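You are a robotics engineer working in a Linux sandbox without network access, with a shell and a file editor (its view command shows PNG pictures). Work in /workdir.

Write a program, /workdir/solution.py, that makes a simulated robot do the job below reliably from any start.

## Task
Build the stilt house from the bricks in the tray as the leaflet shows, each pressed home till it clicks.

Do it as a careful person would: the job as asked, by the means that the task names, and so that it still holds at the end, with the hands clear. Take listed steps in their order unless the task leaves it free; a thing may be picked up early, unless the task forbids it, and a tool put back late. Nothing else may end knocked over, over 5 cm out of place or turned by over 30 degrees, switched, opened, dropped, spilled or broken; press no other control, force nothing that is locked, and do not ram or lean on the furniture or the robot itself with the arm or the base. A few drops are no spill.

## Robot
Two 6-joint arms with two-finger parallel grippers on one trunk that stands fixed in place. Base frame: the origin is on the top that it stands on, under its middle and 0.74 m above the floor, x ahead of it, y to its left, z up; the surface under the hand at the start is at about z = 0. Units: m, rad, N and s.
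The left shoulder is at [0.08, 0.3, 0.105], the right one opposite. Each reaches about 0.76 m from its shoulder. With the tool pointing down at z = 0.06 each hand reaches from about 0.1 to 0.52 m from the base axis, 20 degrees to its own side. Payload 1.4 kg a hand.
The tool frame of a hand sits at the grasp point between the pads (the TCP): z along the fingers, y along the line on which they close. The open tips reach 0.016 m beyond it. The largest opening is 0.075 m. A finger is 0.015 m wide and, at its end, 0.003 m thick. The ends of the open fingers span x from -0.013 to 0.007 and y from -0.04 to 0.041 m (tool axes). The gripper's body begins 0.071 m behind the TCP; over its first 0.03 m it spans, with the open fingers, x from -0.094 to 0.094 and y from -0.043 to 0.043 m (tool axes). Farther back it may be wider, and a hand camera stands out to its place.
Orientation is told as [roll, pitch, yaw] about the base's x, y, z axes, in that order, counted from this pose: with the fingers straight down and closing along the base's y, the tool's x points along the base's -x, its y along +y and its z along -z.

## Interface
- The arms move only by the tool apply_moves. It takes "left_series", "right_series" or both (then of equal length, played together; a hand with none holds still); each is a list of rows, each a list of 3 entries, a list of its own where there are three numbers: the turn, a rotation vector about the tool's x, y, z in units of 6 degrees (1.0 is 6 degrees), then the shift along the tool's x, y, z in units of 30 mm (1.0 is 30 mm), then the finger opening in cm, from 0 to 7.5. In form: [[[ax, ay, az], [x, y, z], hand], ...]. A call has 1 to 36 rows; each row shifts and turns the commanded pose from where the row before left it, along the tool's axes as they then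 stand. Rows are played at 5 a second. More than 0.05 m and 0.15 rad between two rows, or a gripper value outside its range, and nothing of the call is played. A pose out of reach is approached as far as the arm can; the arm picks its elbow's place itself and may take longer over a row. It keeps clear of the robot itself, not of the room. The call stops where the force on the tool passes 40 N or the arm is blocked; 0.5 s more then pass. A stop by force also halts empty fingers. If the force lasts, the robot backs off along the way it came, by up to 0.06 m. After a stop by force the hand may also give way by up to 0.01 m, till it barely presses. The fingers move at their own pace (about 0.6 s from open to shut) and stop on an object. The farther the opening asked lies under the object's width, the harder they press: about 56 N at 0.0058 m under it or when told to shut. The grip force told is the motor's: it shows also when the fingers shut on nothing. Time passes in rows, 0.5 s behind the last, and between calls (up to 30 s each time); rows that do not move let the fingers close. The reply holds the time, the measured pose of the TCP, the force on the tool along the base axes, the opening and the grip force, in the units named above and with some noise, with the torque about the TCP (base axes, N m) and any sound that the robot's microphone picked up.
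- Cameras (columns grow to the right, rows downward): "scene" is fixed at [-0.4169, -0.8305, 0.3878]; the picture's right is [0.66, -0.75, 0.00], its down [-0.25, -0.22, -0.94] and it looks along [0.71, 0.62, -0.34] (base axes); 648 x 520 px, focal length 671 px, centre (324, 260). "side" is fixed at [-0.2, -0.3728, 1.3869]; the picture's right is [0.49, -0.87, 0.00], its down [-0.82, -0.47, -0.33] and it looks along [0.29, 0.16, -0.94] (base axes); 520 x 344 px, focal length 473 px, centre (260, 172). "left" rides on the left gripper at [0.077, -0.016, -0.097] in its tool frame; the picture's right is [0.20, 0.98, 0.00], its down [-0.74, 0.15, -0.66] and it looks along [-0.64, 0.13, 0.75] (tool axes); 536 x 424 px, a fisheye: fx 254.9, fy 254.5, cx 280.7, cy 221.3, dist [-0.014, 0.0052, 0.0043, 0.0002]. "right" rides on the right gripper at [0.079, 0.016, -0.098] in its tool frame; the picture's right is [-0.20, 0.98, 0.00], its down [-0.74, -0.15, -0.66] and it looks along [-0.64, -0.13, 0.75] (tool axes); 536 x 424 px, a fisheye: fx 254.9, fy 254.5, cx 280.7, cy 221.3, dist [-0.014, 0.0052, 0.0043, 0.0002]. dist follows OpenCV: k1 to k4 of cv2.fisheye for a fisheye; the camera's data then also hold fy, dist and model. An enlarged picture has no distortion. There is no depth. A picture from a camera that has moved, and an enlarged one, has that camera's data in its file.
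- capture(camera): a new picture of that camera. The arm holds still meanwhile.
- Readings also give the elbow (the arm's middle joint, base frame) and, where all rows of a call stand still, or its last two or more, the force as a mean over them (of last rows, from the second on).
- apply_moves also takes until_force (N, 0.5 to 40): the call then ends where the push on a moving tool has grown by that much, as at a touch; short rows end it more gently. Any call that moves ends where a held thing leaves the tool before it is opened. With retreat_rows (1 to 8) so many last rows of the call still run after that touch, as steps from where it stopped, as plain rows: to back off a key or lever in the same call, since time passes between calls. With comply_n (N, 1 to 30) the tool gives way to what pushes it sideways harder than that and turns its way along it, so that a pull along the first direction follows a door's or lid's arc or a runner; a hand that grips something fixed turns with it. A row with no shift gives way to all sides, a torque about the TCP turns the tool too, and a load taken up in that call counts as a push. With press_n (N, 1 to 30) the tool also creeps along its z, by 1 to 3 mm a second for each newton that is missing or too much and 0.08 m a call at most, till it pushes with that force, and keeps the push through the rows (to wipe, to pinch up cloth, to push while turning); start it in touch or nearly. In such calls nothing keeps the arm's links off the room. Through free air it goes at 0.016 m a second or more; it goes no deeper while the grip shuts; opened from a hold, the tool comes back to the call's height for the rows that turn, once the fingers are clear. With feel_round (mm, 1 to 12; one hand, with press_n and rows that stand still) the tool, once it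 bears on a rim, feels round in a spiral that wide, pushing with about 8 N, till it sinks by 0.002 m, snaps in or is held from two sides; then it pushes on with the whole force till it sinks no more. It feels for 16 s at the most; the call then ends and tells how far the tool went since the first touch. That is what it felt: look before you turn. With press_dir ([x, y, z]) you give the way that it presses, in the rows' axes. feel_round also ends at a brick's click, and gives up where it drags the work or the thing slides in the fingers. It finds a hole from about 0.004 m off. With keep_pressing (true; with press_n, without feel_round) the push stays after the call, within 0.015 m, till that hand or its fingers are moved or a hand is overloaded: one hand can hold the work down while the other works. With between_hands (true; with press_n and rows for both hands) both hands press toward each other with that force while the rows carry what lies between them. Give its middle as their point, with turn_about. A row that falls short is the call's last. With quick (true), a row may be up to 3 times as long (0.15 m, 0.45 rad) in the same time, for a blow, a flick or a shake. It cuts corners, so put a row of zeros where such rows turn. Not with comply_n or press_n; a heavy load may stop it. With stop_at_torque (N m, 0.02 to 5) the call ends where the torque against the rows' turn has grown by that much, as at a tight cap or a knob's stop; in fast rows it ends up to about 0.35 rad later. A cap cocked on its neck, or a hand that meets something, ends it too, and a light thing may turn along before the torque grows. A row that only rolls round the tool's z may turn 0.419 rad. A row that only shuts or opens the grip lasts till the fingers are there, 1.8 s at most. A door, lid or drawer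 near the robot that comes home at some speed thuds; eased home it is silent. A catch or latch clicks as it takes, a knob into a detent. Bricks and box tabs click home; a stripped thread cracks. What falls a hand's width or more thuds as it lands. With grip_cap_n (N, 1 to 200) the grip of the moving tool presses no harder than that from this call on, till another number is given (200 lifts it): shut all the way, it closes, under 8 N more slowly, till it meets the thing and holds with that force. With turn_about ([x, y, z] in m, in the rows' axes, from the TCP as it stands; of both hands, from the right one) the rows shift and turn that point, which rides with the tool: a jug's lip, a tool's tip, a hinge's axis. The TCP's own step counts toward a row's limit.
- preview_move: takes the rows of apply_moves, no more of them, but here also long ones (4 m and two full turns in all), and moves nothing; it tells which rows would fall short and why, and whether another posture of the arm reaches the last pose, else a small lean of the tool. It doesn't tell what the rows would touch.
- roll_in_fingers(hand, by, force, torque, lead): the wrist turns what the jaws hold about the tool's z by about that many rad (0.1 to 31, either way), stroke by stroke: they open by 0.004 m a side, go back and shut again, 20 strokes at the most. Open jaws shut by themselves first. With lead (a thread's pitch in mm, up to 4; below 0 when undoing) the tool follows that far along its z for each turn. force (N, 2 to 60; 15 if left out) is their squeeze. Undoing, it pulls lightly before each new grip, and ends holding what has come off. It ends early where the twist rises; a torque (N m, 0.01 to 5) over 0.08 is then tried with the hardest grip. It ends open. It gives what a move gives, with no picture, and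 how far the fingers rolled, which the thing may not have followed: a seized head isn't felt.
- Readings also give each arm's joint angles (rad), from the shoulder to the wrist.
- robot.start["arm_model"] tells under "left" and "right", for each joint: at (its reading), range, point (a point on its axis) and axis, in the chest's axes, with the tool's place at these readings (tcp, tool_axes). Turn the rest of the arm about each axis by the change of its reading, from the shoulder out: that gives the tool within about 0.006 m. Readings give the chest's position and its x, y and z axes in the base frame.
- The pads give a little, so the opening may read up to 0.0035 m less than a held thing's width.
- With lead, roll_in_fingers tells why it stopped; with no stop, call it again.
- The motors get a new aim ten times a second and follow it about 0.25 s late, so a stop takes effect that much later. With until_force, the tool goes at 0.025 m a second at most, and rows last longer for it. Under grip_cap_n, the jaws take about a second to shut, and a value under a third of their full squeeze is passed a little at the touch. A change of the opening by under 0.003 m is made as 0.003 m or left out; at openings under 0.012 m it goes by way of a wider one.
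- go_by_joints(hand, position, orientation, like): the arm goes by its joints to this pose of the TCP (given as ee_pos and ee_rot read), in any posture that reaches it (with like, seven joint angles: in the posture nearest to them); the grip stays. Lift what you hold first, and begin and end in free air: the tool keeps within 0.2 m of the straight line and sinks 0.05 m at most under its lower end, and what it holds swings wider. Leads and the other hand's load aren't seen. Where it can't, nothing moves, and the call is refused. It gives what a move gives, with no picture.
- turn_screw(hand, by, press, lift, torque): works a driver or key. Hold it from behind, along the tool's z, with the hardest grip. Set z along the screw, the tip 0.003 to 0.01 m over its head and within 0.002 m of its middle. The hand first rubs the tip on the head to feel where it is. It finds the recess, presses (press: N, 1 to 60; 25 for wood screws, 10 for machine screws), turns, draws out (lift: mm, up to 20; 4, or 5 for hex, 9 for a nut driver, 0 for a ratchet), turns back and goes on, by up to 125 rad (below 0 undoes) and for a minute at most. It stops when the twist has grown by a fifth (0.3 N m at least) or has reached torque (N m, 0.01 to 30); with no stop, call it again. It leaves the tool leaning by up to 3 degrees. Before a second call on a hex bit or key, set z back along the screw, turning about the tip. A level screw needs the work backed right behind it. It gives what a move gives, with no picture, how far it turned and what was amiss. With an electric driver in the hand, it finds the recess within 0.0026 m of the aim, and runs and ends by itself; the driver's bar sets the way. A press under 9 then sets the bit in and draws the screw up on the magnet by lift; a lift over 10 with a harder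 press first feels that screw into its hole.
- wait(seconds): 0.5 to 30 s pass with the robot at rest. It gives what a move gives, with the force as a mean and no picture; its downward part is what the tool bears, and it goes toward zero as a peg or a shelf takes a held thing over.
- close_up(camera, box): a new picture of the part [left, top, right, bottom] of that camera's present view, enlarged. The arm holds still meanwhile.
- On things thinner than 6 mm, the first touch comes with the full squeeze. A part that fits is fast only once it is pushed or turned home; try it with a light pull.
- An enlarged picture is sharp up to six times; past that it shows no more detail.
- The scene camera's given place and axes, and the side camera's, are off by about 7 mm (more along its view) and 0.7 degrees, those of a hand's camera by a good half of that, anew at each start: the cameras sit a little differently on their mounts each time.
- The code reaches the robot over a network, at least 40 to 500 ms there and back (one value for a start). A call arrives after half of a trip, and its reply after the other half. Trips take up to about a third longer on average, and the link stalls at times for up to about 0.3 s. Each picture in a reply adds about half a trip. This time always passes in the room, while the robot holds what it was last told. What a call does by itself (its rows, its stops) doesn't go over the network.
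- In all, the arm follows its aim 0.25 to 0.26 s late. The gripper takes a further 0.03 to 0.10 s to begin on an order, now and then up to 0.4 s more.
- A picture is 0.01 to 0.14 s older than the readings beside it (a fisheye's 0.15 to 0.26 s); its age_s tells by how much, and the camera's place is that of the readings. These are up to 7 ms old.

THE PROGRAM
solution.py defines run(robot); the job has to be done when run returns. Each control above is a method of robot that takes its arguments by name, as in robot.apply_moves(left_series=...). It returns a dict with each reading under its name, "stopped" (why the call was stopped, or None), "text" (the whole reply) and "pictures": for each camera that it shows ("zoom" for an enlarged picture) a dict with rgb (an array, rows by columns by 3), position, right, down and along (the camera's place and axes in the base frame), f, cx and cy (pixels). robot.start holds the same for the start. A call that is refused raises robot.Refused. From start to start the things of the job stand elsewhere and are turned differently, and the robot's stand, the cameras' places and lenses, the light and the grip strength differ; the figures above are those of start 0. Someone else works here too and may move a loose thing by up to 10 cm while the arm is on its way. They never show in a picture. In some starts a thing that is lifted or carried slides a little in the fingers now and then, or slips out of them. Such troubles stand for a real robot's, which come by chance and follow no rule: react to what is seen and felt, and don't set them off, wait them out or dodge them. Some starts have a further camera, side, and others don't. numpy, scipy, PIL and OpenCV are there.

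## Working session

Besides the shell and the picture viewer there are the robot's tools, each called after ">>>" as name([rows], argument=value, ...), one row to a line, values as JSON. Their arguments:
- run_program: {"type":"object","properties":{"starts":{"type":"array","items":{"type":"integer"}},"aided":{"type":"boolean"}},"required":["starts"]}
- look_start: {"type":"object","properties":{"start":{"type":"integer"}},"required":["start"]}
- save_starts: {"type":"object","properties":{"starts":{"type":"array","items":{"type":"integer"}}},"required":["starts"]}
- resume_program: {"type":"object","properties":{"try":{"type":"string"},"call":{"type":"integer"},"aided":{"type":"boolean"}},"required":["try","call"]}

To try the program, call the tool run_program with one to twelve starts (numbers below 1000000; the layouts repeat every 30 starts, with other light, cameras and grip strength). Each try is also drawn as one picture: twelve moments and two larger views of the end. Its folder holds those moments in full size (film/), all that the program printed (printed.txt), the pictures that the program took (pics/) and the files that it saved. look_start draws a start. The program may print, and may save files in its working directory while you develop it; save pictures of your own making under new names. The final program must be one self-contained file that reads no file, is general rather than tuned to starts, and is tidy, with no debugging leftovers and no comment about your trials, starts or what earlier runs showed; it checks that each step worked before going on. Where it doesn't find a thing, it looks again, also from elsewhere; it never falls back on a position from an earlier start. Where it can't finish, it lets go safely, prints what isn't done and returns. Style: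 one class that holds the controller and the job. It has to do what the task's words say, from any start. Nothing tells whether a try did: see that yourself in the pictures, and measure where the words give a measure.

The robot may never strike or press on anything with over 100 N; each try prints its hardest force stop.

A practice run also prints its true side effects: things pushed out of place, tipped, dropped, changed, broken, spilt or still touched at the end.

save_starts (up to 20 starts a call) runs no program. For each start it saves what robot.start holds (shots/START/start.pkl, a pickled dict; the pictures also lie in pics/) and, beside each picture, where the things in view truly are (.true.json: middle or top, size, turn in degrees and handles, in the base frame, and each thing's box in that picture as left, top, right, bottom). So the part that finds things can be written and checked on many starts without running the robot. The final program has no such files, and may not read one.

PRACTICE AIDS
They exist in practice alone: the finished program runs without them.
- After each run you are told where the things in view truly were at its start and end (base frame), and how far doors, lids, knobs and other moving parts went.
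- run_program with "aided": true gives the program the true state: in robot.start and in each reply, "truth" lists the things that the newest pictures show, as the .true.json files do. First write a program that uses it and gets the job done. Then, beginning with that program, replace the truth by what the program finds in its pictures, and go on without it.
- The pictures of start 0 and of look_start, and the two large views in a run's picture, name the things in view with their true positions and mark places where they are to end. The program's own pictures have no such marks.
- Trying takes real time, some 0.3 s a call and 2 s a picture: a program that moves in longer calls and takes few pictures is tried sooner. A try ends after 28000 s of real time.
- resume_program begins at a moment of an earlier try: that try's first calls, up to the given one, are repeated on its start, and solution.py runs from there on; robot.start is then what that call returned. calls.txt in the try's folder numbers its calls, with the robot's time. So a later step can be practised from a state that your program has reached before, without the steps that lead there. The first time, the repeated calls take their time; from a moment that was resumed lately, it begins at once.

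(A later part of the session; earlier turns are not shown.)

```bash
cd /workdir && cat job.py
```

```text
from plan import *

# Poses for looking round: bearing from the arm's foot (toward the middle), distance, height and outward lean.
SURVEY = [(-55, 0.2, 0.15, 0), (0, 0.2, 0.15, 0), (55, 0.2, 0.15, 0), (42, 0.3, 0.18, 15), (0, 0.3, 0.18, 15), (-45, 0.3, 0.18, 15)]
FAR_SURVEY = [(bearing, 0.42, 0.2, 38) for bearing in (-60, -30, 0, 30)] + [(85, 0.18, 0.16, 0), (-95, 0.2, 0.16, 0)]
# Views of the base plate for learning an arm's errors: distance, roll, outward lean and sideward lean.
LESSONS = [(0.23, 0, 0, 0), (0.22, 70, 0, 0), (0.25, 20, 25, 15), (0.22, -70, 0, 0), (0.2, -15, -8, -12)]
# A turn of three joints that leaves the fingertips nearly where they are.
SWING = np.array([0.022, 0, 0, 0, 0.04, 0.045])
DROP = 0.018
MOST_AIM = np.repeat((0.03, 0.006), 3)
ON_HOUSE = (0.004, 0.004, 0.03, 0.01, 0.01, 0.003)
ON_FLOOR = (0.002, 0.002, 0.1, 0.02, 0.02, 0.002)


class Builder(Planner):
    # ------------------------------------------------------------ getting about

    def polar(self, arm, degrees, distance, height, lean):
        turn = rz(arm.side * np.radians(degrees))
        return joints_for(arm, pose(turn @ ry(-np.radians(lean)) @ DOWN, foot(arm.side) + turn @ (distance, 0, height)))

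    def routes(self, arm, goal):
        """Postures by which to go from here to a goal, the simplest first."""
        def raised(q, rise):
            return [self.above(arm, true_tool(arm.side, q, arm.errors), rise)] if rise else []

        ends, near = (arm.q, goal), self.polar(arm, 0, 0.19, 0.17, 5)
        for rise, draw_in in ((0, 0), (0.025, 0), (0.05, 0), (0.08, 0), (0, 1), (0.04, 1), (0.12, 0), (0.08, 1)):
            a, b = (raised(q, rise) + [np.r_[q[0], near[1:5], q[5]]] * draw_in for q in ends)
            yield a + b[::-1]
        for i in range(400):
            a, b = (raised(q, 0.03 * (i % 2)) for q in ends)
            via = self.random.uniform(np.minimum(*ends), np.maximum(*ends)) + self.random.normal(0, 0.15 + i / 1500, 6)
            if joint_room(via) > 0.03:
                yield a + [via] + b

    def travel(self, arm, goal):
        """Go to a posture through free air, over or round what stands in the way."""
        solids = self.things() + [(CLUTTER, EYE)]
        need = min(0.009, self.room(arm, arm.q, solids), self.room(arm, goal, solids)) - 0.0015
        for route in self.routes(arm, goal):
            ways = list(map(sweep, [arm.q] + route, route + [goal]))
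            if all(self.room(arm, q, solids) > need for way in [route] + ways for q in way):
                return self.follow(arm, ways, hold=1)
        raise RuntimeError("there is no free way")

    def column(self, arm, T, aside=(0, 0, 0)):
        """Postures from T up to where the hand can travel; they give way to one side as they rise."""
        solids, way = self.things() + [(CLUTTER, EYE)], []
        for rise in np.arange(0, 0.17, 0.005):
            way.append(self.above(arm, shift(*np.multiply(aside, min(2.5, rise / DROP))) @ T, rise))
            if rise > DROP and self.room(arm, way[-1], solids) > 0.009:
                break
        return np.array(way)

    def rise(self, arm, aside=(0, 0, 0)):
        self.follow(arm, [self.column(arm, self.tool(arm), aside)], pace=0.5, hold=1)

    def park(self, arm):
        goal = self.polar(arm, *SURVEY[0])
        if np.abs(goal - arm.q).max() > 0.2:
            self.travel(arm, goal)

    def use(self, arm):
        """Get the other arm out of this one's way."""
        self.park(self.left if arm is self.right else self.right)

    def viewpoint(self, arm, point, distance, roll=0, lean=0, sideward=0):
        """A posture from which the camera sees a point clear of the fingers, as near to the asked one as can be."""
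        solids = self.things() + [(CLUTTER, EYE)]
        for away in distance + np.arange(0, 0.25, 0.04):
            for more in sorted(range(-24, 46, 6), key=abs):
                R = rz(bearing(arm, point)) @ ry(-np.radians(lean + more)) @ rx(np.radians(sideward)) @ rz(np.radians(roll)) @ DOWN
                q = self.posture(arm, pose(R, point - R @ (away * np.array([-0.29, 0, 0.957]) + arm.mount[:3, 3])))
                if q is not None and self.room(arm, q, solids, 0.03) > 0.02:
                    return q
        raise RuntimeError("a place can't be seen")

    def way_down(self, arm, T):
        """How to come down to T with nothing brushed and every joint kept running: a sideward start and a swing."""
        goal, solids, ways = self.above(arm, T, 0), self.things(), []
        upward = np.clip((self.above(arm, T, DROP) - goal) / 0.01, -1, 1)
        for turn in heading(self.base) + np.arange(8) * np.pi / 4:
            aside = 0.005 * rz(turn)[:, 0]
            beside = self.room(arm, self.above(arm, shift(*aside) @ T, 0.003), solids, 0.004)
            for sign in (1, -1):
                run = self.above(arm, shift(*aside) @ T, DROP) + sign * SWING - goal
                rooms = [self.room(arm, goal + part * run, solids, 0.004) for part in (1, 0.7, 0.4, 0.2)] + [beside]
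                running = np.minimum(np.abs(run) / 0.025, 1) + 1.5 * np.minimum(0, np.sign(run) * upward)
                ways.append(NS(aside=aside, run=run, merit=running.sum() + 1000 * sum(rooms) + 3000 * min(0, *rooms)))
        return max(ways, key=lambda way: way.merit)

    def descend(self, arm, T, down, deeper=0):
        """Come down to T, and straight on, in one even move in which friction holds each joint back by a known amount."""
        goal, lifted = self.above(arm, T, 0), self.above(arm, self.tool(arm), 0.004)
        if self.tool(arm)[2, 3] > T[2, 3]:
            lifted = arm.q
        back = np.vstack([line(arm.side, arm.q, lifted), line(arm.side, lifted, goal + down.run)])
        rest = np.linspace(goal, self.above(arm, T, -deeper), 3 + int(deeper / 0.008))[1:]
        self.follow(arm, [back], 0.6, 1, [goal + part * down.run for part in (0.95, 0.62, 0.3, 0.06)] + list(rest))

    def rehearse(self, arm, T, down):
        """Come down to a pose in free air till the arm's friction is known well enough to hit it."""
        for _ in range(3):
            self.descend(arm, T, down)
            off = gap(T, self.tool(arm))
            log('   rehearse', off * 1e3)
            if norm(off[3:]) < 0.009:
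                self.learn_lag(arm)
            if norm(off[3:]) < 0.002 and norm(off[:3]) < 0.015:
                return

    def push(self, arm, T, point, force):
        """Hold the tool at T while it pushes down through a point in the room."""
        q = self.above(arm, T, 0)
        lead = force * leverage(arm.side, q, apply(inverse(T), point)) * GIVE
        arm.lean = arm.lag.mean(0) + np.clip(lead / 0.02, -1, 1) * np.ptp(arm.lag, axis=0) / 2
        with suppress(RuntimeError):
            self.play(arm, [*np.linspace(arm.command, q + lead + arm.lean, 4)[1:], q + lead + arm.lean])
        log('   push', force, self.reply.get('heard'), self.reply[arm.name + '_ft_force'], self.reply[arm.name + '_torque'], 'tilt', gap(T, self.tool(arm)) * 1e3)
        return self.reply[arm.name + "_ft_force"][2]

    # ------------------------------------------------------------ getting ready

    def tour(self, arm, stops):
        """Go to each of these poses for looking round that can be reached."""
        self.use(arm)
        arm.opening = 0
        for stop in stops:
            with suppress(RuntimeError):
                self.travel(arm, self.polar(arm, *stop))
                yield

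    def sight_base(self, arm):
        """Find the bare base plate from here: the view and the fit."""
        wide = self.snapshot(arm)
        for _, rough in green_patches(wide)[:2]:
            view = self.look(arm, rough[:3, 3], 0.115) or wide
            for outline, guess in green_patches(view)[:1]:
                guess = fit_outline(view, SHAPES["green"], outline, guess)
                fit = self.fit(view, self.built[:1], guess, [0.04] * 3 + [0.01] * 3, 0.005, depths=(-0.03, -0.015, 0, 0.015, 0.03))
                log('   sight %.2f' % fit.score, (fit.T[:3, 3] * 1e3).round(), gap(guess, fit.T) * 1e3)
                overlay('sight', fit)
                if fit.score > 0.38:
                    return view, fit
        raise RuntimeError("the base plate can't be seen")

    def learn_arm(self, arm, point):
        """Learn an arm's errors from views of the base plate, which lies near a point."""
        base, arm.opening, arm.sightings = self.base, 0.075, []
        for lesson in LESSONS if arm is self.right else LESSONS[::2]:
            with suppress(RuntimeError):
                self.travel(arm, self.viewpoint(arm, point, *lesson))
                view, fit = self.sight_base(arm)
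                if base is None or arm is self.right and norm((fit.T - base)[:2, 3]) > 0.025:
                    base, arm.sightings = pose(rz(heading(fit.T)), (*fit.T[:2, 3], TRAY)), []
                T = min(alike(SHAPES["green"], fit.T), key=lambda T: norm(gap(base, T)[:3]))
                arm.sightings.append((view.q, inverse(view.camera) @ T))
                base = self.calibrate(arm, base, 0.05 if arm is self.right else 1e-4)
                point = base[:3, 3]
        log('errors', arm.name, len(arm.sightings), (arm.errors * 1e3).round(1), point * 1e3)
        if arm is self.right:
            self.base = base

    def find_house(self, arm):
        """Look for the house from above, round where it was."""
        self.use(arm)
        for distance, roll, turned in ((0.24, 0, 45), (0.3, 50, 45), (0.34, -50, 180)):
            with suppress(RuntimeError):
                self.travel(arm, self.viewpoint(arm, self.base[:3, 3], distance, roll))
                view, held = self.snapshot(arm), self.carried(arm)
                green = [on_level(view, outline, 0.01)[:, :2] for outline in blobs(greens(view, held + [(LEAFLET, self.tray)]), 100)]
                green = [points for points in green if norm(points.mean(0) - self.base[:2, 3]) < 0.18]
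                middle = cv2.minAreaRect(np.vstack(green).astype(np.float32))[0] if green else self.base[:2, 3]
                view = self.look(arm, (*middle, 0.02), 0.14) or view
                turns = np.radians(np.arange(-turned, turned, 3))
                fit = self.fit(view, self.built, pose(rz(heading(self.base)), (*middle, TRAY)), ON_HOUSE, 0.03, turns, held)
                fit = self.best_row(view, self.built, fit, ON_HOUSE, held)
                log('   house %.2f' % fit.score, gap(self.base, fit.T) * 1e3)
                overlay('house', fit)
                if fit.score > 0.35:
                    self.base = levelled(fit.T)
                    return
        raise RuntimeError("the house can't be found")

    def look_round(self, arms, stops):
        for arm in arms:
            for _ in self.tour(arm, stops):
                self.scan(arm)
        log('parts', [(p.kind, *(p.T[:2, 3] * 1e3).round().astype(int).tolist(), round(float(p.score), 2), round(float(p.T[2, 2]))) for p in self.parts])

    def get_ready(self):
        pictures = []
        for arm in self.arms:
            self.resync(arm)
        for arm in self.arms[::-1]:
            self.use(arm)
            for stop in SURVEY:
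                self.travel(arm, self.polar(arm, *stop))
                if self.find_mount(arm) > 0.5:
                    break
            pictures += [(arm, self.snapshot(arm).picture) for _ in self.tour(arm, SURVEY)]
        seen = [guess[:3, 3] for picture in pictures for _, guess in green_patches(self.view_of(*picture))[:1]]
        for point in sorted(seen, key=lambda p: sum(min(norm(p - other), 0.05) for other in seen)):
            if len(self.right.sightings) < 3:
                self.learn_arm(self.right, point)
        if self.base is None:
            raise RuntimeError("the base plate can't be found")
        self.tray = find_tray([self.view_of(*picture) for picture in pictures], self.base[:3, 3])
        for _ in range(3):
            point = self.base[:3, 3]
            self.use(self.left)
            self.learn_arm(self.left, point)
            self.find_house(self.right)
            if norm(self.base[:3, 3] - point) < 0.008:
                break
        self.tray = find_tray([self.view_of(*picture) for picture in pictures], self.base[:3, 3])
        log('tray', self.tray[:2, 3] * 1e3, np.degrees(heading(self.tray)))
        self.look_round(self.arms[::-1], SURVEY)
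        self.choose_front()

    # ------------------------------------------------------------ taking and setting down

    def locate(self, arm, part, reach):
        """Find a loose part exactly from close by."""
        rest = pose(part.T[:3, :3], (0, 0, part.T[2, 3] - lowest(part.shape, part.T)))
        guess, pieces, others = part.T @ inverse(rest), [(part.shape, rest)], self.house() + self.loose(part)
        view = self.look(arm, apply(part.T, part.shape.centre), norm(part.shape.half) + reach + 0.018)
        fit = view and self.fit(view, pieces, guess, ON_FLOOR, reach, np.radians((-5, 0, 5)), others)
        if fit and reach > 0.012:
            fit = self.best_row(view, pieces, fit, ON_FLOOR, others)
        if not fit or fit.score < 0.25:
            self.forget(part)
            raise RuntimeError(f"the {part.kind} part isn't where it was")
        log('   locate %.2f' % fit.score, gap(guess, fit.T) * 1e3)
        overlay('locate', fit)
        part.T = levelled(fit.T @ rest) if upright(part.T) else fit.T @ rest

    def take(self, plan):
        arm, part, grip = plan.arm, plan.part, plan.grip
        self.use(arm)
        arm.opening = plan.opening
        self.travel(arm, self.column(arm, part.T @ grip.T)[-1])
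        self.scan(arm, 0.3)
        if not any(other is part for other in self.parts):
            raise RuntimeError(f"the {part.kind} part has gone")
        self.locate(arm, part, 0.014)
        how = self.way_to_take(arm, part, grip)
        if not how:
            raise RuntimeError(f"the {part.kind} part can't be taken that way")
        arm.opening = how.opening
        self.follow(arm, [line(arm.side, arm.q, self.above(arm, part.T @ grip.T, 0.025))], pace=0.6, hold=1)
        self.locate(arm, part, 0.01)
        T = part.T @ grip.T
        clear = apply(part.T, part.shape.corners)[:, 2].max() + 0.003 - apply(T, (0, 0, TIP))[2]
        over = shift(z=clear) @ T
        down = self.way_down(arm, over)
        self.rehearse(arm, over, down)
        for _ in range(3 if grip.on_studs else 1):
            off = self.reach_down(arm, over, down, clear)
            with suppress(RuntimeError):
                self.grip(arm, 0)
            log('   width %.1f of %.1f' % (arm.width * 1e3, grip.width * 1e3), self.reply[arm.name + '_grasp_force'])
            wider = arm.width + 0.001 - grip.width
            if abs(wider) < 0.003:
                taken = nudge(off * (0, 1, 0, 1, 0, 1)) @ inverse(grip.T)
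                arm.held = NS(part=part, kind=part.kind, shape=part.shape, T=taken, taken=taken, width=grip.width, farther=0)
                self.forget(part)
                return self.rise(arm)
< truncated lines 271-326 >
...f.tool(arm), 0.005))], pace=0.2, hold=1)
            self.grip(arm, opening)
        self.rise(arm)

    def set_down(self, plan):
        arm, held = plan.arm, plan.arm.held
        self.travel(arm, self.column(arm, plan.spot @ inverse(held.T))[-1])
        with suppress(RuntimeError):
            self.check_held(arm, self.look(arm, apply(self.tool(arm) @ held.T, held.shape.centre), 0.07))
        self.check_grip(arm)
        T = shift(z=0.003) @ plan.spot @ inverse(held.T)
        self.descend(arm, T, self.way_down(arm, T), 0.005)
        held.part.T = settled(held.shape, plan.spot)
        self.parts.append(held.part)
        self.let_go(arm, plan.release)

    # ------------------------------------------------------------ building

    def fit_house(self, view, centre, radius, reach, others=()):
        """Find the house round a point of it; tells whether it is there."""
        for turns, wide in (((0,), reach), (np.radians(np.arange(-12, 13, 3)), 0.025)):
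            fit = self.fit(view, self.built, levelled(self.base), ON_HOUSE, wide, turns, others, centre, radius)
            if fit.score > 0.33:
                break
        fit.moved = gap(self.base, fit.T)[2:] * 1e3
        if fit.score > 0.27:
            self.base = fit.T
        return fit

    def measure(self, arm, place, reach=0.004, anew=False):
        """The turn and shift by which the held part is off its place; anew also finds how it sits in the fingers."""
        held = arm.held
        self.check_grip(arm)
        centre = (apply(self.base @ place, (0, 0, 0)) + apply(self.tool(arm) @ held.T, held.shape.centre)) / 2
        radius = max(0.06, norm(held.shape.half) + 0.025)
        view = self.look(arm, centre, radius + 0.008)
        if anew:
            self.check_held(arm, view)
        house = self.fit_house(view, centre, radius, reach, [(held.shape, view.tool @ held.T)])
        overlay('measure', house)
        if house.score <= 0.27:
            raise RuntimeError("the house isn't where it was")
        off = gap(self.base @ place, view.tool @ held.T)
        log('   measure %.2f' % house.score, 'off', off * 1e3, 'level %.1f' % (self.level(held.shape, place, off) * 1e3), 'F%.0f' % self.reply[arm.name + '_ft_force'][2], 'house', house.moved)
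        return off

    def studs_under(self, shape, place):
        """The feet of the studs that a part at its place sits on, in its frame."""
        studs = np.vstack([apply(inverse(place) @ T, np.c_[s.studs, np.full(len(s.studs), s.height)]) for s, T in self.built])
        return studs[(np.abs(studs) < (*shape.half, 0.001)).all(1)]

    def level(self, shape, place, off):
        """How high a part that is off its place by so much is over the tops of its studs."""
        return apply(nudge(off), self.studs_under(shape, place))[:, 2].min() - STUD_HEIGHT

    def press(self, arm, T, point, studs, sunk=lambda: True):
        """Push through a point with growing force till a part on so many studs clicks or isn't sunk over them.

        With enough force for these studs the hand also bears to each side in turn, which levels the part.
        """
        pushes = [(force, turn) for force in FORCES for turn in ((0, 1, 5, 3, 7) if force > 6 + 2 * studs else (0,))]
        for force, turn in pushes:
            aside = shift(*0.0045 * (turn > 0) * rz(heading(self.base) + turn * np.pi / 4)[:, 0]) @ T
            felt = self.push(arm, aside, point, force)
            if self.clicked or turn == 0 and (felt > HARDEST or force > 2 * studs and not sunk()):
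                break
        self.push(arm, aside, point, 0)

    def press_held(self, arm, place, level):
        """Press the held part in from this level; tells whether it is home, and whether it has sunk at all."""
        base, held = self.base, arm.held
        studs, levels, low = self.studs_under(held.shape, place), [1.0], max(-0.0008, level - 0.001)

        def sunk():
            levels.append(self.level(held.shape, place, self.measure(arm, place)))
            return levels[-1] < low

        self.press(arm, base @ place @ shift(z=0.001) @ inverse(held.T), apply(base @ place, studs.mean(0)), len(studs), sunk)
        self.base = base
        home = self.clicked or levels[-1] < -0.003 and self.measure(arm, place, anew=True)[5] < 0.002
        return home, min(levels) < low

    def press_with_tips(self, arm, way):
        """Press a part of the house with the fingertips, if they have room on it."""
        shape, R, studs = way.shape, way.grip.T[:3, :3], self.studs_under(way.shape, way.place)
        top = (*(shape.studs if shape.slope else studs).mean(0)[:2], shape.height + STUD_HEIGHT)
        top = (0.003, 0, 0.0175) if shape is SHAPES["red"] else top
        opening = 0 if shape.window and abs(R[1, 1]) > 0.5 else 0.013
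        T = self.base @ way.place @ pose(R, top - TIP * R[:, 2])
        over = shift(z=0.004) @ T
        if clearance(self.hand_at(arm, over, opening), self.house()) > 0:
            self.grip(arm, opening)
            self.travel(arm, self.column(arm, over)[-1])
            self.descend(arm, over, self.way_down(arm, over), 0.004)
            self.clicked = False
            self.press(arm, T, apply(self.base @ way.place, top), len(studs))
            self.rise(arm)

    def inspect(self, arm, shape, place):
        """How high a part that has been let go stands over its place; it is far if it isn't there."""
        centre, radius = apply(self.base @ place, shape.centre), max(0.06, norm(shape.half) + 0.025)
        view = self.look(arm, centre, radius + 0.015)
        house = self.fit_house(view, centre, radius, 0.007)
        fit = self.fit(view, [(shape, EYE)], self.base @ place, (0.01, 0.01, 0.005, 0.001, 0.001, 0.003), 0.004, others=self.house()[:-1])
        log('   inspect %.2f %.2f' % (fit.score, house.score), gap(self.base @ place, fit.T) * 1e3, 'house', house.moved)
        overlay('inspect', fit, house)
        return gap(self.base @ place, fit.T)[5] if fit.score > 0.3 else 1.0

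    def tool_for(self, way, height, aim=np.zeros(6)):
        """The tool's pose with the held part at a height over its place."""
        return self.base @ way.place @ shift(z=height) @ nudge(aim) @ inverse(way.arm.held.T)

    def seat(self, way, down):
        """Set the held part lightly on its studs, anew till it sinks over them, and push it in; tells whether it is home.

        Each landing shows how the aim has to be mended. The first is made beside the place: resting
        on the studs, the part shows how far it is from the camera, which a picture tells least well.
        """
        arm, held, place = way.arm, way.arm.held, way.place
        soft, span = leverage(arm.side, arm.q, (0, 0, TIP)) ** 2 @ GIVE, norm(held.shape.studs).max()
        aim, off, odd = np.zeros(6), np.ones(6), 0
        for tries in range(12):
            beside = np.r_[0, 0, 0, down.aside @ (self.base @ place)[:3, :3]] * (tries == 0)
            self.descend(arm, self.tool_for(way, 0.005, aim + beside), down, 0.0006 + (4 + odd) * soft)
            landed = gap(self.base @ place, self.tool(arm) @ held.T) - beside
            before, off = off, self.measure(arm, place)
            level, miss = self.level(held.shape, place, off), norm(off[3:5]) + abs(off[2]) * span
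            aim = np.clip(aim - max(0.4, 0.9 - 0.2 * tries) * landed * (0, 0, 1, 1, 1, 0), -MOST_AIM, MOST_AIM)
            if self.clicked or tries and (level < -0.00055 and miss < 0.0018 or level < 0.0012 and miss < 0.0006):
                home, sunk = self.press_held(arm, place, level)
                if home or sunk:
                    return home
            elif abs(level) > 0.0042 or odd > 2:
                break
            elif tries and level > 0.0006 or norm((off - before)[3:5]) < 0.00015:
                odd += 1
                if self.caught(way):
                    return True
            else:
                step = -(0.5 if tries else 1) * level / (self.tool(arm)[2, :3] @ held.ray)
                held.T, held.farther, odd = shift(*held.ray * step) @ held.T, held.farther + step, 0
        return False

    def caught(self, way):
        """Lift the held part a little. If the house comes along, the part is over its studs: lower it again and press it in."""
        arm, base, start = way.arm, self.base, self.tool(way.arm)
        self.follow(arm, [line(arm.side, arm.q, self.above(arm, start, 0.014))], pace=0.2, hold=1)
        with suppress(RuntimeError):
            self.measure(arm, way.place, 0.012)
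            if norm((self.base - base)[:3, 3]) < 0.006:
                return False
        self.base = base
        self.check_grip(arm)
        log('   caught')
        self.follow(arm, [line(arm.side, arm.q, self.above(arm, start, 0))], pace=0.2, hold=1)
        slid = self.measure(arm, way.place, 0.008) - gap(base @ way.place, start @ arm.held.T)
        if norm(slid[3:5]) > 0.0005 or slid[5] > 0.0007:
            return False
        studs = self.studs_under(way.shape, way.place)
        self.press(arm, shift(z=-0.002) @ start, apply(base @ way.place, studs.mean(0)), len(studs))
        return True

    def insert(self, way):
        arm, held = way.arm, way.arm.held
        down = self.way_down(arm, self.tool_for(way, 0.005))
        self.travel(arm, self.column(arm, self.tool_for(way, 0.005), down.aside)[-1])
        self.clicks, self.clicked = 0, False
        for _ in range(4):
            self.measure(arm, way.place, 0.012, anew=True)
            hands = [self.hand_at(arm, self.tool_for(way, 0), width) for width in (held.width, way.opening)]
            if clearance(np.vstack(hands), self.house()) < -0.0008:
                raise RuntimeError(f"the {held.kind} part sits badly in the fingers")
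            self.rehearse(arm, self.tool_for(way, 0.009), down)
            self.measure(arm, way.place)
            with suppress(RuntimeError):
                if self.seat(way, down):
                    return
            if self.clicked or self.caught(way):
                return
            self.rise(arm, down.aside)
        raise RuntimeError(f"the {held.kind} part doesn't go in")

    def set_in(self, way):
        """Build the held part in; if its click isn't heard, or something pops, press it and the part before it once more."""
        arm, held = way.arm, way.arm.held
        self.insert(way)
        self.built.append((held.shape, way.place))
        self.let_go(arm, way.opening)
        for pressed in (way, self.last_way or way, way, None):
            height = self.inspect(arm, held.shape, way.place)
            if not pressed or height > 0.005 or height < 0.0015 and self.clicks > 0:
                break
            self.press_with_tips(arm, pressed)
        self.base = levelled(self.base)
        log('SET', held.kind, self.clicks, '%.1f' % (height * 1e3))
        if self.clicks <= 0:
            if height > 0.0015:
                self.built.pop()
                raise RuntimeError(f"the {held.kind} part hasn't stayed in its place")
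            print(f"A {held.kind} part is in its place, but its click wasn't heard.")
        self.last_way = way

    def put_away(self, arm):
        """Set the held part, if there is one, down at a free spot."""
        held = arm.held
        if not held:
            return
        held.part.T = self.tool(arm) @ held.T
        grip = NS(T=inverse(held.T), width=held.width, on_studs=False)
        rest = centred(held.shape, settled(held.shape, held.part.T))
        plan = cheapest(self.moves(held.part, [NS(arm=arm, grip=grip, rest=rest, opening=0, cost=0)]))
        if not plan:
            raise RuntimeError("there is no room to set a part down")
        self.set_down(plan)

    def get_clear(self, arm):
        """Get the hand up from where a step has failed."""
        if not self.holds(arm):
            arm.held = None
        if self.room(arm, arm.q, self.things() + [(CLUTTER, EYE)]) < 0.006:
            self.rise(arm)

    def recover(self, arm):
        """After a failed step: get the hand clear and empty, and see how things stand where it was."""
        point = self.tool(arm)[:3, 3] * (1, 1, 0)
        self.get_clear(arm)
        self.resync(arm)
        self.find_house(self.right)
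        if not self.built[1:]:
            self.choose_front()
        self.use(arm)
        self.put_away(arm)
        arm.opening = 0
        for roll in (0, 60):
            self.travel(arm, self.viewpoint(arm, point, 0.2, roll))
            self.scan(arm)

    def add(self, kind, place):
        """Try, again and again, to get one part into its place; tells whether it is there."""
        searches, arm, failed = [SURVEY, FAR_SURVEY, SURVEY + FAR_SURVEY], self.right, False
        self.tried, self.doubt = [], 0
        for _ in range(14):
            try:
                if failed or arm.held:
                    failed = False
                    self.recover(arm)
                plan = self.plan_step(kind, place) or len(searches) < 3 and self.plan_clearing(kind, place)
                log('PLAN', kind, plan and (plan.part.kind, plan.arm.name, 'direct' if plan.way else plan.spot[:2, 3] * 1e3, plan.part.T[:2, 3] * 1e3, round(plan.cost, 1), 'lean %.0f' % np.degrees(np.arccos(-plan.grip.T[2, 2]))))
                if plan:
                    arm = plan.arm
                    self.tried.append((arm.name, plan.part.T[:3, 3]))
                    self.take(plan)
                    if plan.way:
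                        self.set_in(plan.way)
                        return True
                    self.set_down(plan)
                elif searches:
                    self.tried = []
                    if searches[0] is not FAR_SURVEY:
                        self.parts = []
                    self.look_round(self.arms[::-1], searches.pop(0))
                else:
                    break
            except (RuntimeError, self.robot.Refused) as trouble:
                log('TROUBLE', trouble, self.reply['stopped'], self.reply.get('heard'))
                failed, self.doubt = True, self.doubt + 0.5
        return False

    def finish(self):
        """Leave both hands empty and clear of the work."""
        for arm in self.arms:
            for step in [self.get_clear, self.put_away] * 2 + [self.get_clear, self.park]:
                with suppress(RuntimeError, self.robot.Refused):
                    step(arm)

    def build(self):
        try:
            self.get_ready()
        except (RuntimeError, self.robot.Refused) as trouble:
            print("The house isn't begun:", trouble)
            return self.finish()
        self.go_on()

    def go_on(self):
        for kind, place in HOUSE[len(self.built) - 1:]:
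            log('STEP', len(self.built), self)
            if not self.add(kind, place):
                break
        self.finish()
        left_over = [kind for kind, _ in HOUSE[len(self.built) - 1:]]
        print("Not built in: " + ", ".join(left_over) if left_over else "The house is built.")
```

```bash
cd /workdir && sed -n 268,330p job.py; cat devrun.py dev.py devlog.py
```

```text
                arm.held = NS(part=part, kind=part.kind, shape=part.shape, T=taken, taken=taken, width=grip.width, farther=0)
                self.forget(part)
                return self.rise(arm)
            self.grip(arm, how.opening)
            clear -= 0.0014 * np.sign(wider)
        raise RuntimeError(f"the {part.kind} part isn't between the fingers")

    def reach_down(self, arm, over, down, depth):
        """Bring the open fingers down to a depth under a pose; tells by how much they fall short of it."""
        deeper = depth
        for _ in range(3):
            self.descend(arm, over, down, deeper)
            off = gap(self.tool(arm), shift(z=-depth) @ over)
            log('   at grip', off * 1e3)
            if abs(off[5]) > 0.006:
                raise RuntimeError("the fingers don't get down round a part")
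            if abs(off[5]) < 0.0014 and abs(off[3]) < 0.0025:
                break
            deeper += 0.7 * off[5]
        return off

    def holds(self, arm):
        return bool(arm.held and abs(arm.width + 0.001 - arm.held.width) < 0.003)

    def check_grip(self, arm):
        if not self.holds(arm):
            raise RuntimeError(f"the {arm.held.kind} part has slipped out")

    def carried(self, arm):
        return [(arm.held.shape, self.tool(arm) @ arm.held.T)] if arm.held else []

    def check_held(self, arm, view):
        """Find how the held part sits in the fingers."""
        held = arm.held
        self.check_grip(arm)
        roll = 0.03 if held.shape.window else 0.004
        pieces, spread = [(held.shape, held.taken)], (roll, 0.1, 0.01, 0.01, 0.002, 0.01)
        fit = self.fit(view, pieces, view.tool, spread, 0.008, others=self.house())
        if held.shape.height == PLATE:
            fit = self.best_row(view, pieces, fit, spread, self.house())
        if fit.score < 0.2:
            raise RuntimeError(f"the {held.kind} part can't be seen in the fingers")
        slid = gap(view.tool, fit.T)
        if abs(slid[1]) * np.ptp(apply(held.taken, held.shape.corners)[:, 0]) < 0.002:
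            fit.T = refine([(fit.patch, fit.edges)], fit.T, view.tool, (roll / 2, 0.001, 0.003, 0.01, 0.002, 0.01), (2, 2)).T
        held.T = inverse(view.tool) @ fit.T @ held.taken
        held.ray = apply(held.T, held.shape.centre) - arm.mount[:3, 3]
        held.T = shift(*held.ray * held.farther) @ held.T
        log('   held %.2f' % fit.score, np.r_[slid[:3], gap(view.tool, fit.T)[3:]] * 1e3)
        overlay('held', fit)

    def let_go(self, arm, opening):
        """Open the fingers and draw them up; if something stops them, they first rise with the least gap."""
        width, arm.held = arm.held.width, None
        self.grip(arm, opening)
        if arm.width < opening - 0.0015:
            log('   wedged', arm.width)
            self.grip(arm, width + 0.0004)
            self.follow(arm, [line(arm.side, arm.q, self.above(arm, self.tool(arm), 0.005))], pace=0.2, hold=1)
            self.grip(arm, opening)
        self.rise(arm)

    def set_down(self, plan):
import sys; sys.path.insert(0,'/workdir')
import os; os.environ['OMP_NUM_THREADS']=os.environ['OPENBLAS_NUM_THREADS']='1'
from job import *; import dev, devlog, traceback, glob, pickle
cv2.setNumThreads(1)
def state_for(start):
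    c=[]
    for f in glob.glob('/workdir/runs/*/log.txt'):
        for l in open(f):
            w=l.split()
            if len(w)==5 and w[3]=='STEP' and abs(float(w[1])-start['clock'])<3:
                p=f[:-7]+'state_%s.pkl'%w[0]
                if os.path.exists(p):
                    q=pickle.load(open(p,'rb'))['right'].q
                    c.append((round(float(norm(q-np.delete(start['right_joint angles'],2))),2),p))
    return min(c)[1]
def job(c): c.go_on()
def run(robot):
    r=dev.Rec(robot); devlog.H.update(file=dev.LOG,robot=r,draw=dev.overlay)
    try:
        if robot.start['clock']>5:
            p=state_for(robot.start); log('RESUME',p)
            c=Builder.__new__(Builder); c.robot=r; job(devlog.restore(c,p))
        else: Builder(r).build()
    except BaseException: log(traceback.format_exc())
    log('END')
"""development-only helpers: logging, recording, overlays"""
import time,pickle,os,traceback
from dbg import *
np.set_printoptions(precision=2,suppress=True,linewidth=220)
LOG=open('log.txt','w')
def log(*a): print(*a,file=LOG,flush=True)
class Rec:
    def __init__(s,robot):
        s._r=robot; s.start=robot.start; s.Refused=robot.Refused; s.n=0; s.f=open('rec.pkl','wb'); s.truth={}; s.clock=0
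        pickle.dump(robot.start,s.f)
    def __getattr__(s,name):
        def f(**k):
            s.n+=1
            if s.n>1350: raise KeyboardInterrupt('too many calls')
            try: r=getattr(s._r,name)(**k)
            except s.Refused as e:
                log('REFUSED',name,e); pickle.dump((name,k,str(e)),s.f); raise
            c=dict(r)
            if 'pictures' in r: c['pictures']={a:dict(p,rgb=cv2.imencode('.png',p['rgb'])[1]) for a,p in r['pictures'].items()}
            pickle.dump((name,k,c),s.f); s.f.flush(); s.last=r; s.clock=r.get('clock',s.clock)
            return r
        return f
def overlay(name,*fits):
    ims=[cv2.resize(dots(show(f.patch,2),f.patch,f.edges,f.T,merits=f.merits),(500,500),interpolation=cv2.INTER_AREA) for f in fits if f.count]
    if ims: cv2.imwrite(name+'.jpg',np.hstack(ims))
"""development-only logging; build.py drops every line that holds log( or overlay("""
import time, pickle
H = dict(file=None, robot=None, draw=None)
def log(*a):
    if H['file']:
        r = H['robot']
        if a[0] == 'STEP':
            pickle.dump({k: v for k, v in a[2].__dict__.items() if k not in ('robot', 'press_held', 'seat', 'W')}, open('state_%d.pkl' % r.n, 'wb')); a = a[:2]
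        print('%4d %4.0f %3.0f' % (r.n, r.clock, time.process_time()), *a, file=H['file'], flush=True)
def overlay(name, *fits):
    if H['draw']: H['draw']('%04d_%s' % (H['robot'].n, name), *fits)
def restore(c, path):
    import geo
    c.__dict__.update(pickle.load(open(path, 'rb')))
    c.__dict__.setdefault('clicks', 0); c.__dict__.setdefault('clicked', False); c.__dict__.setdefault('last_way', None); c.__dict__.setdefault('doubt', 0); c.__dict__.setdefault('tried', [])
    c.__dict__.setdefault('random', geo.np.random.default_rng(0))
    import see
    c.built = [(geo.SHAPES[k], T) for k, (s, T) in zip(['green'] + [k for k, _ in see.HOUSE], c.built)]
    for a in c.arms:
        if a.command is None: a.command = a.q
    for p in c.parts: p.shape = geo.SHAPES[p.kind]
    return c
```

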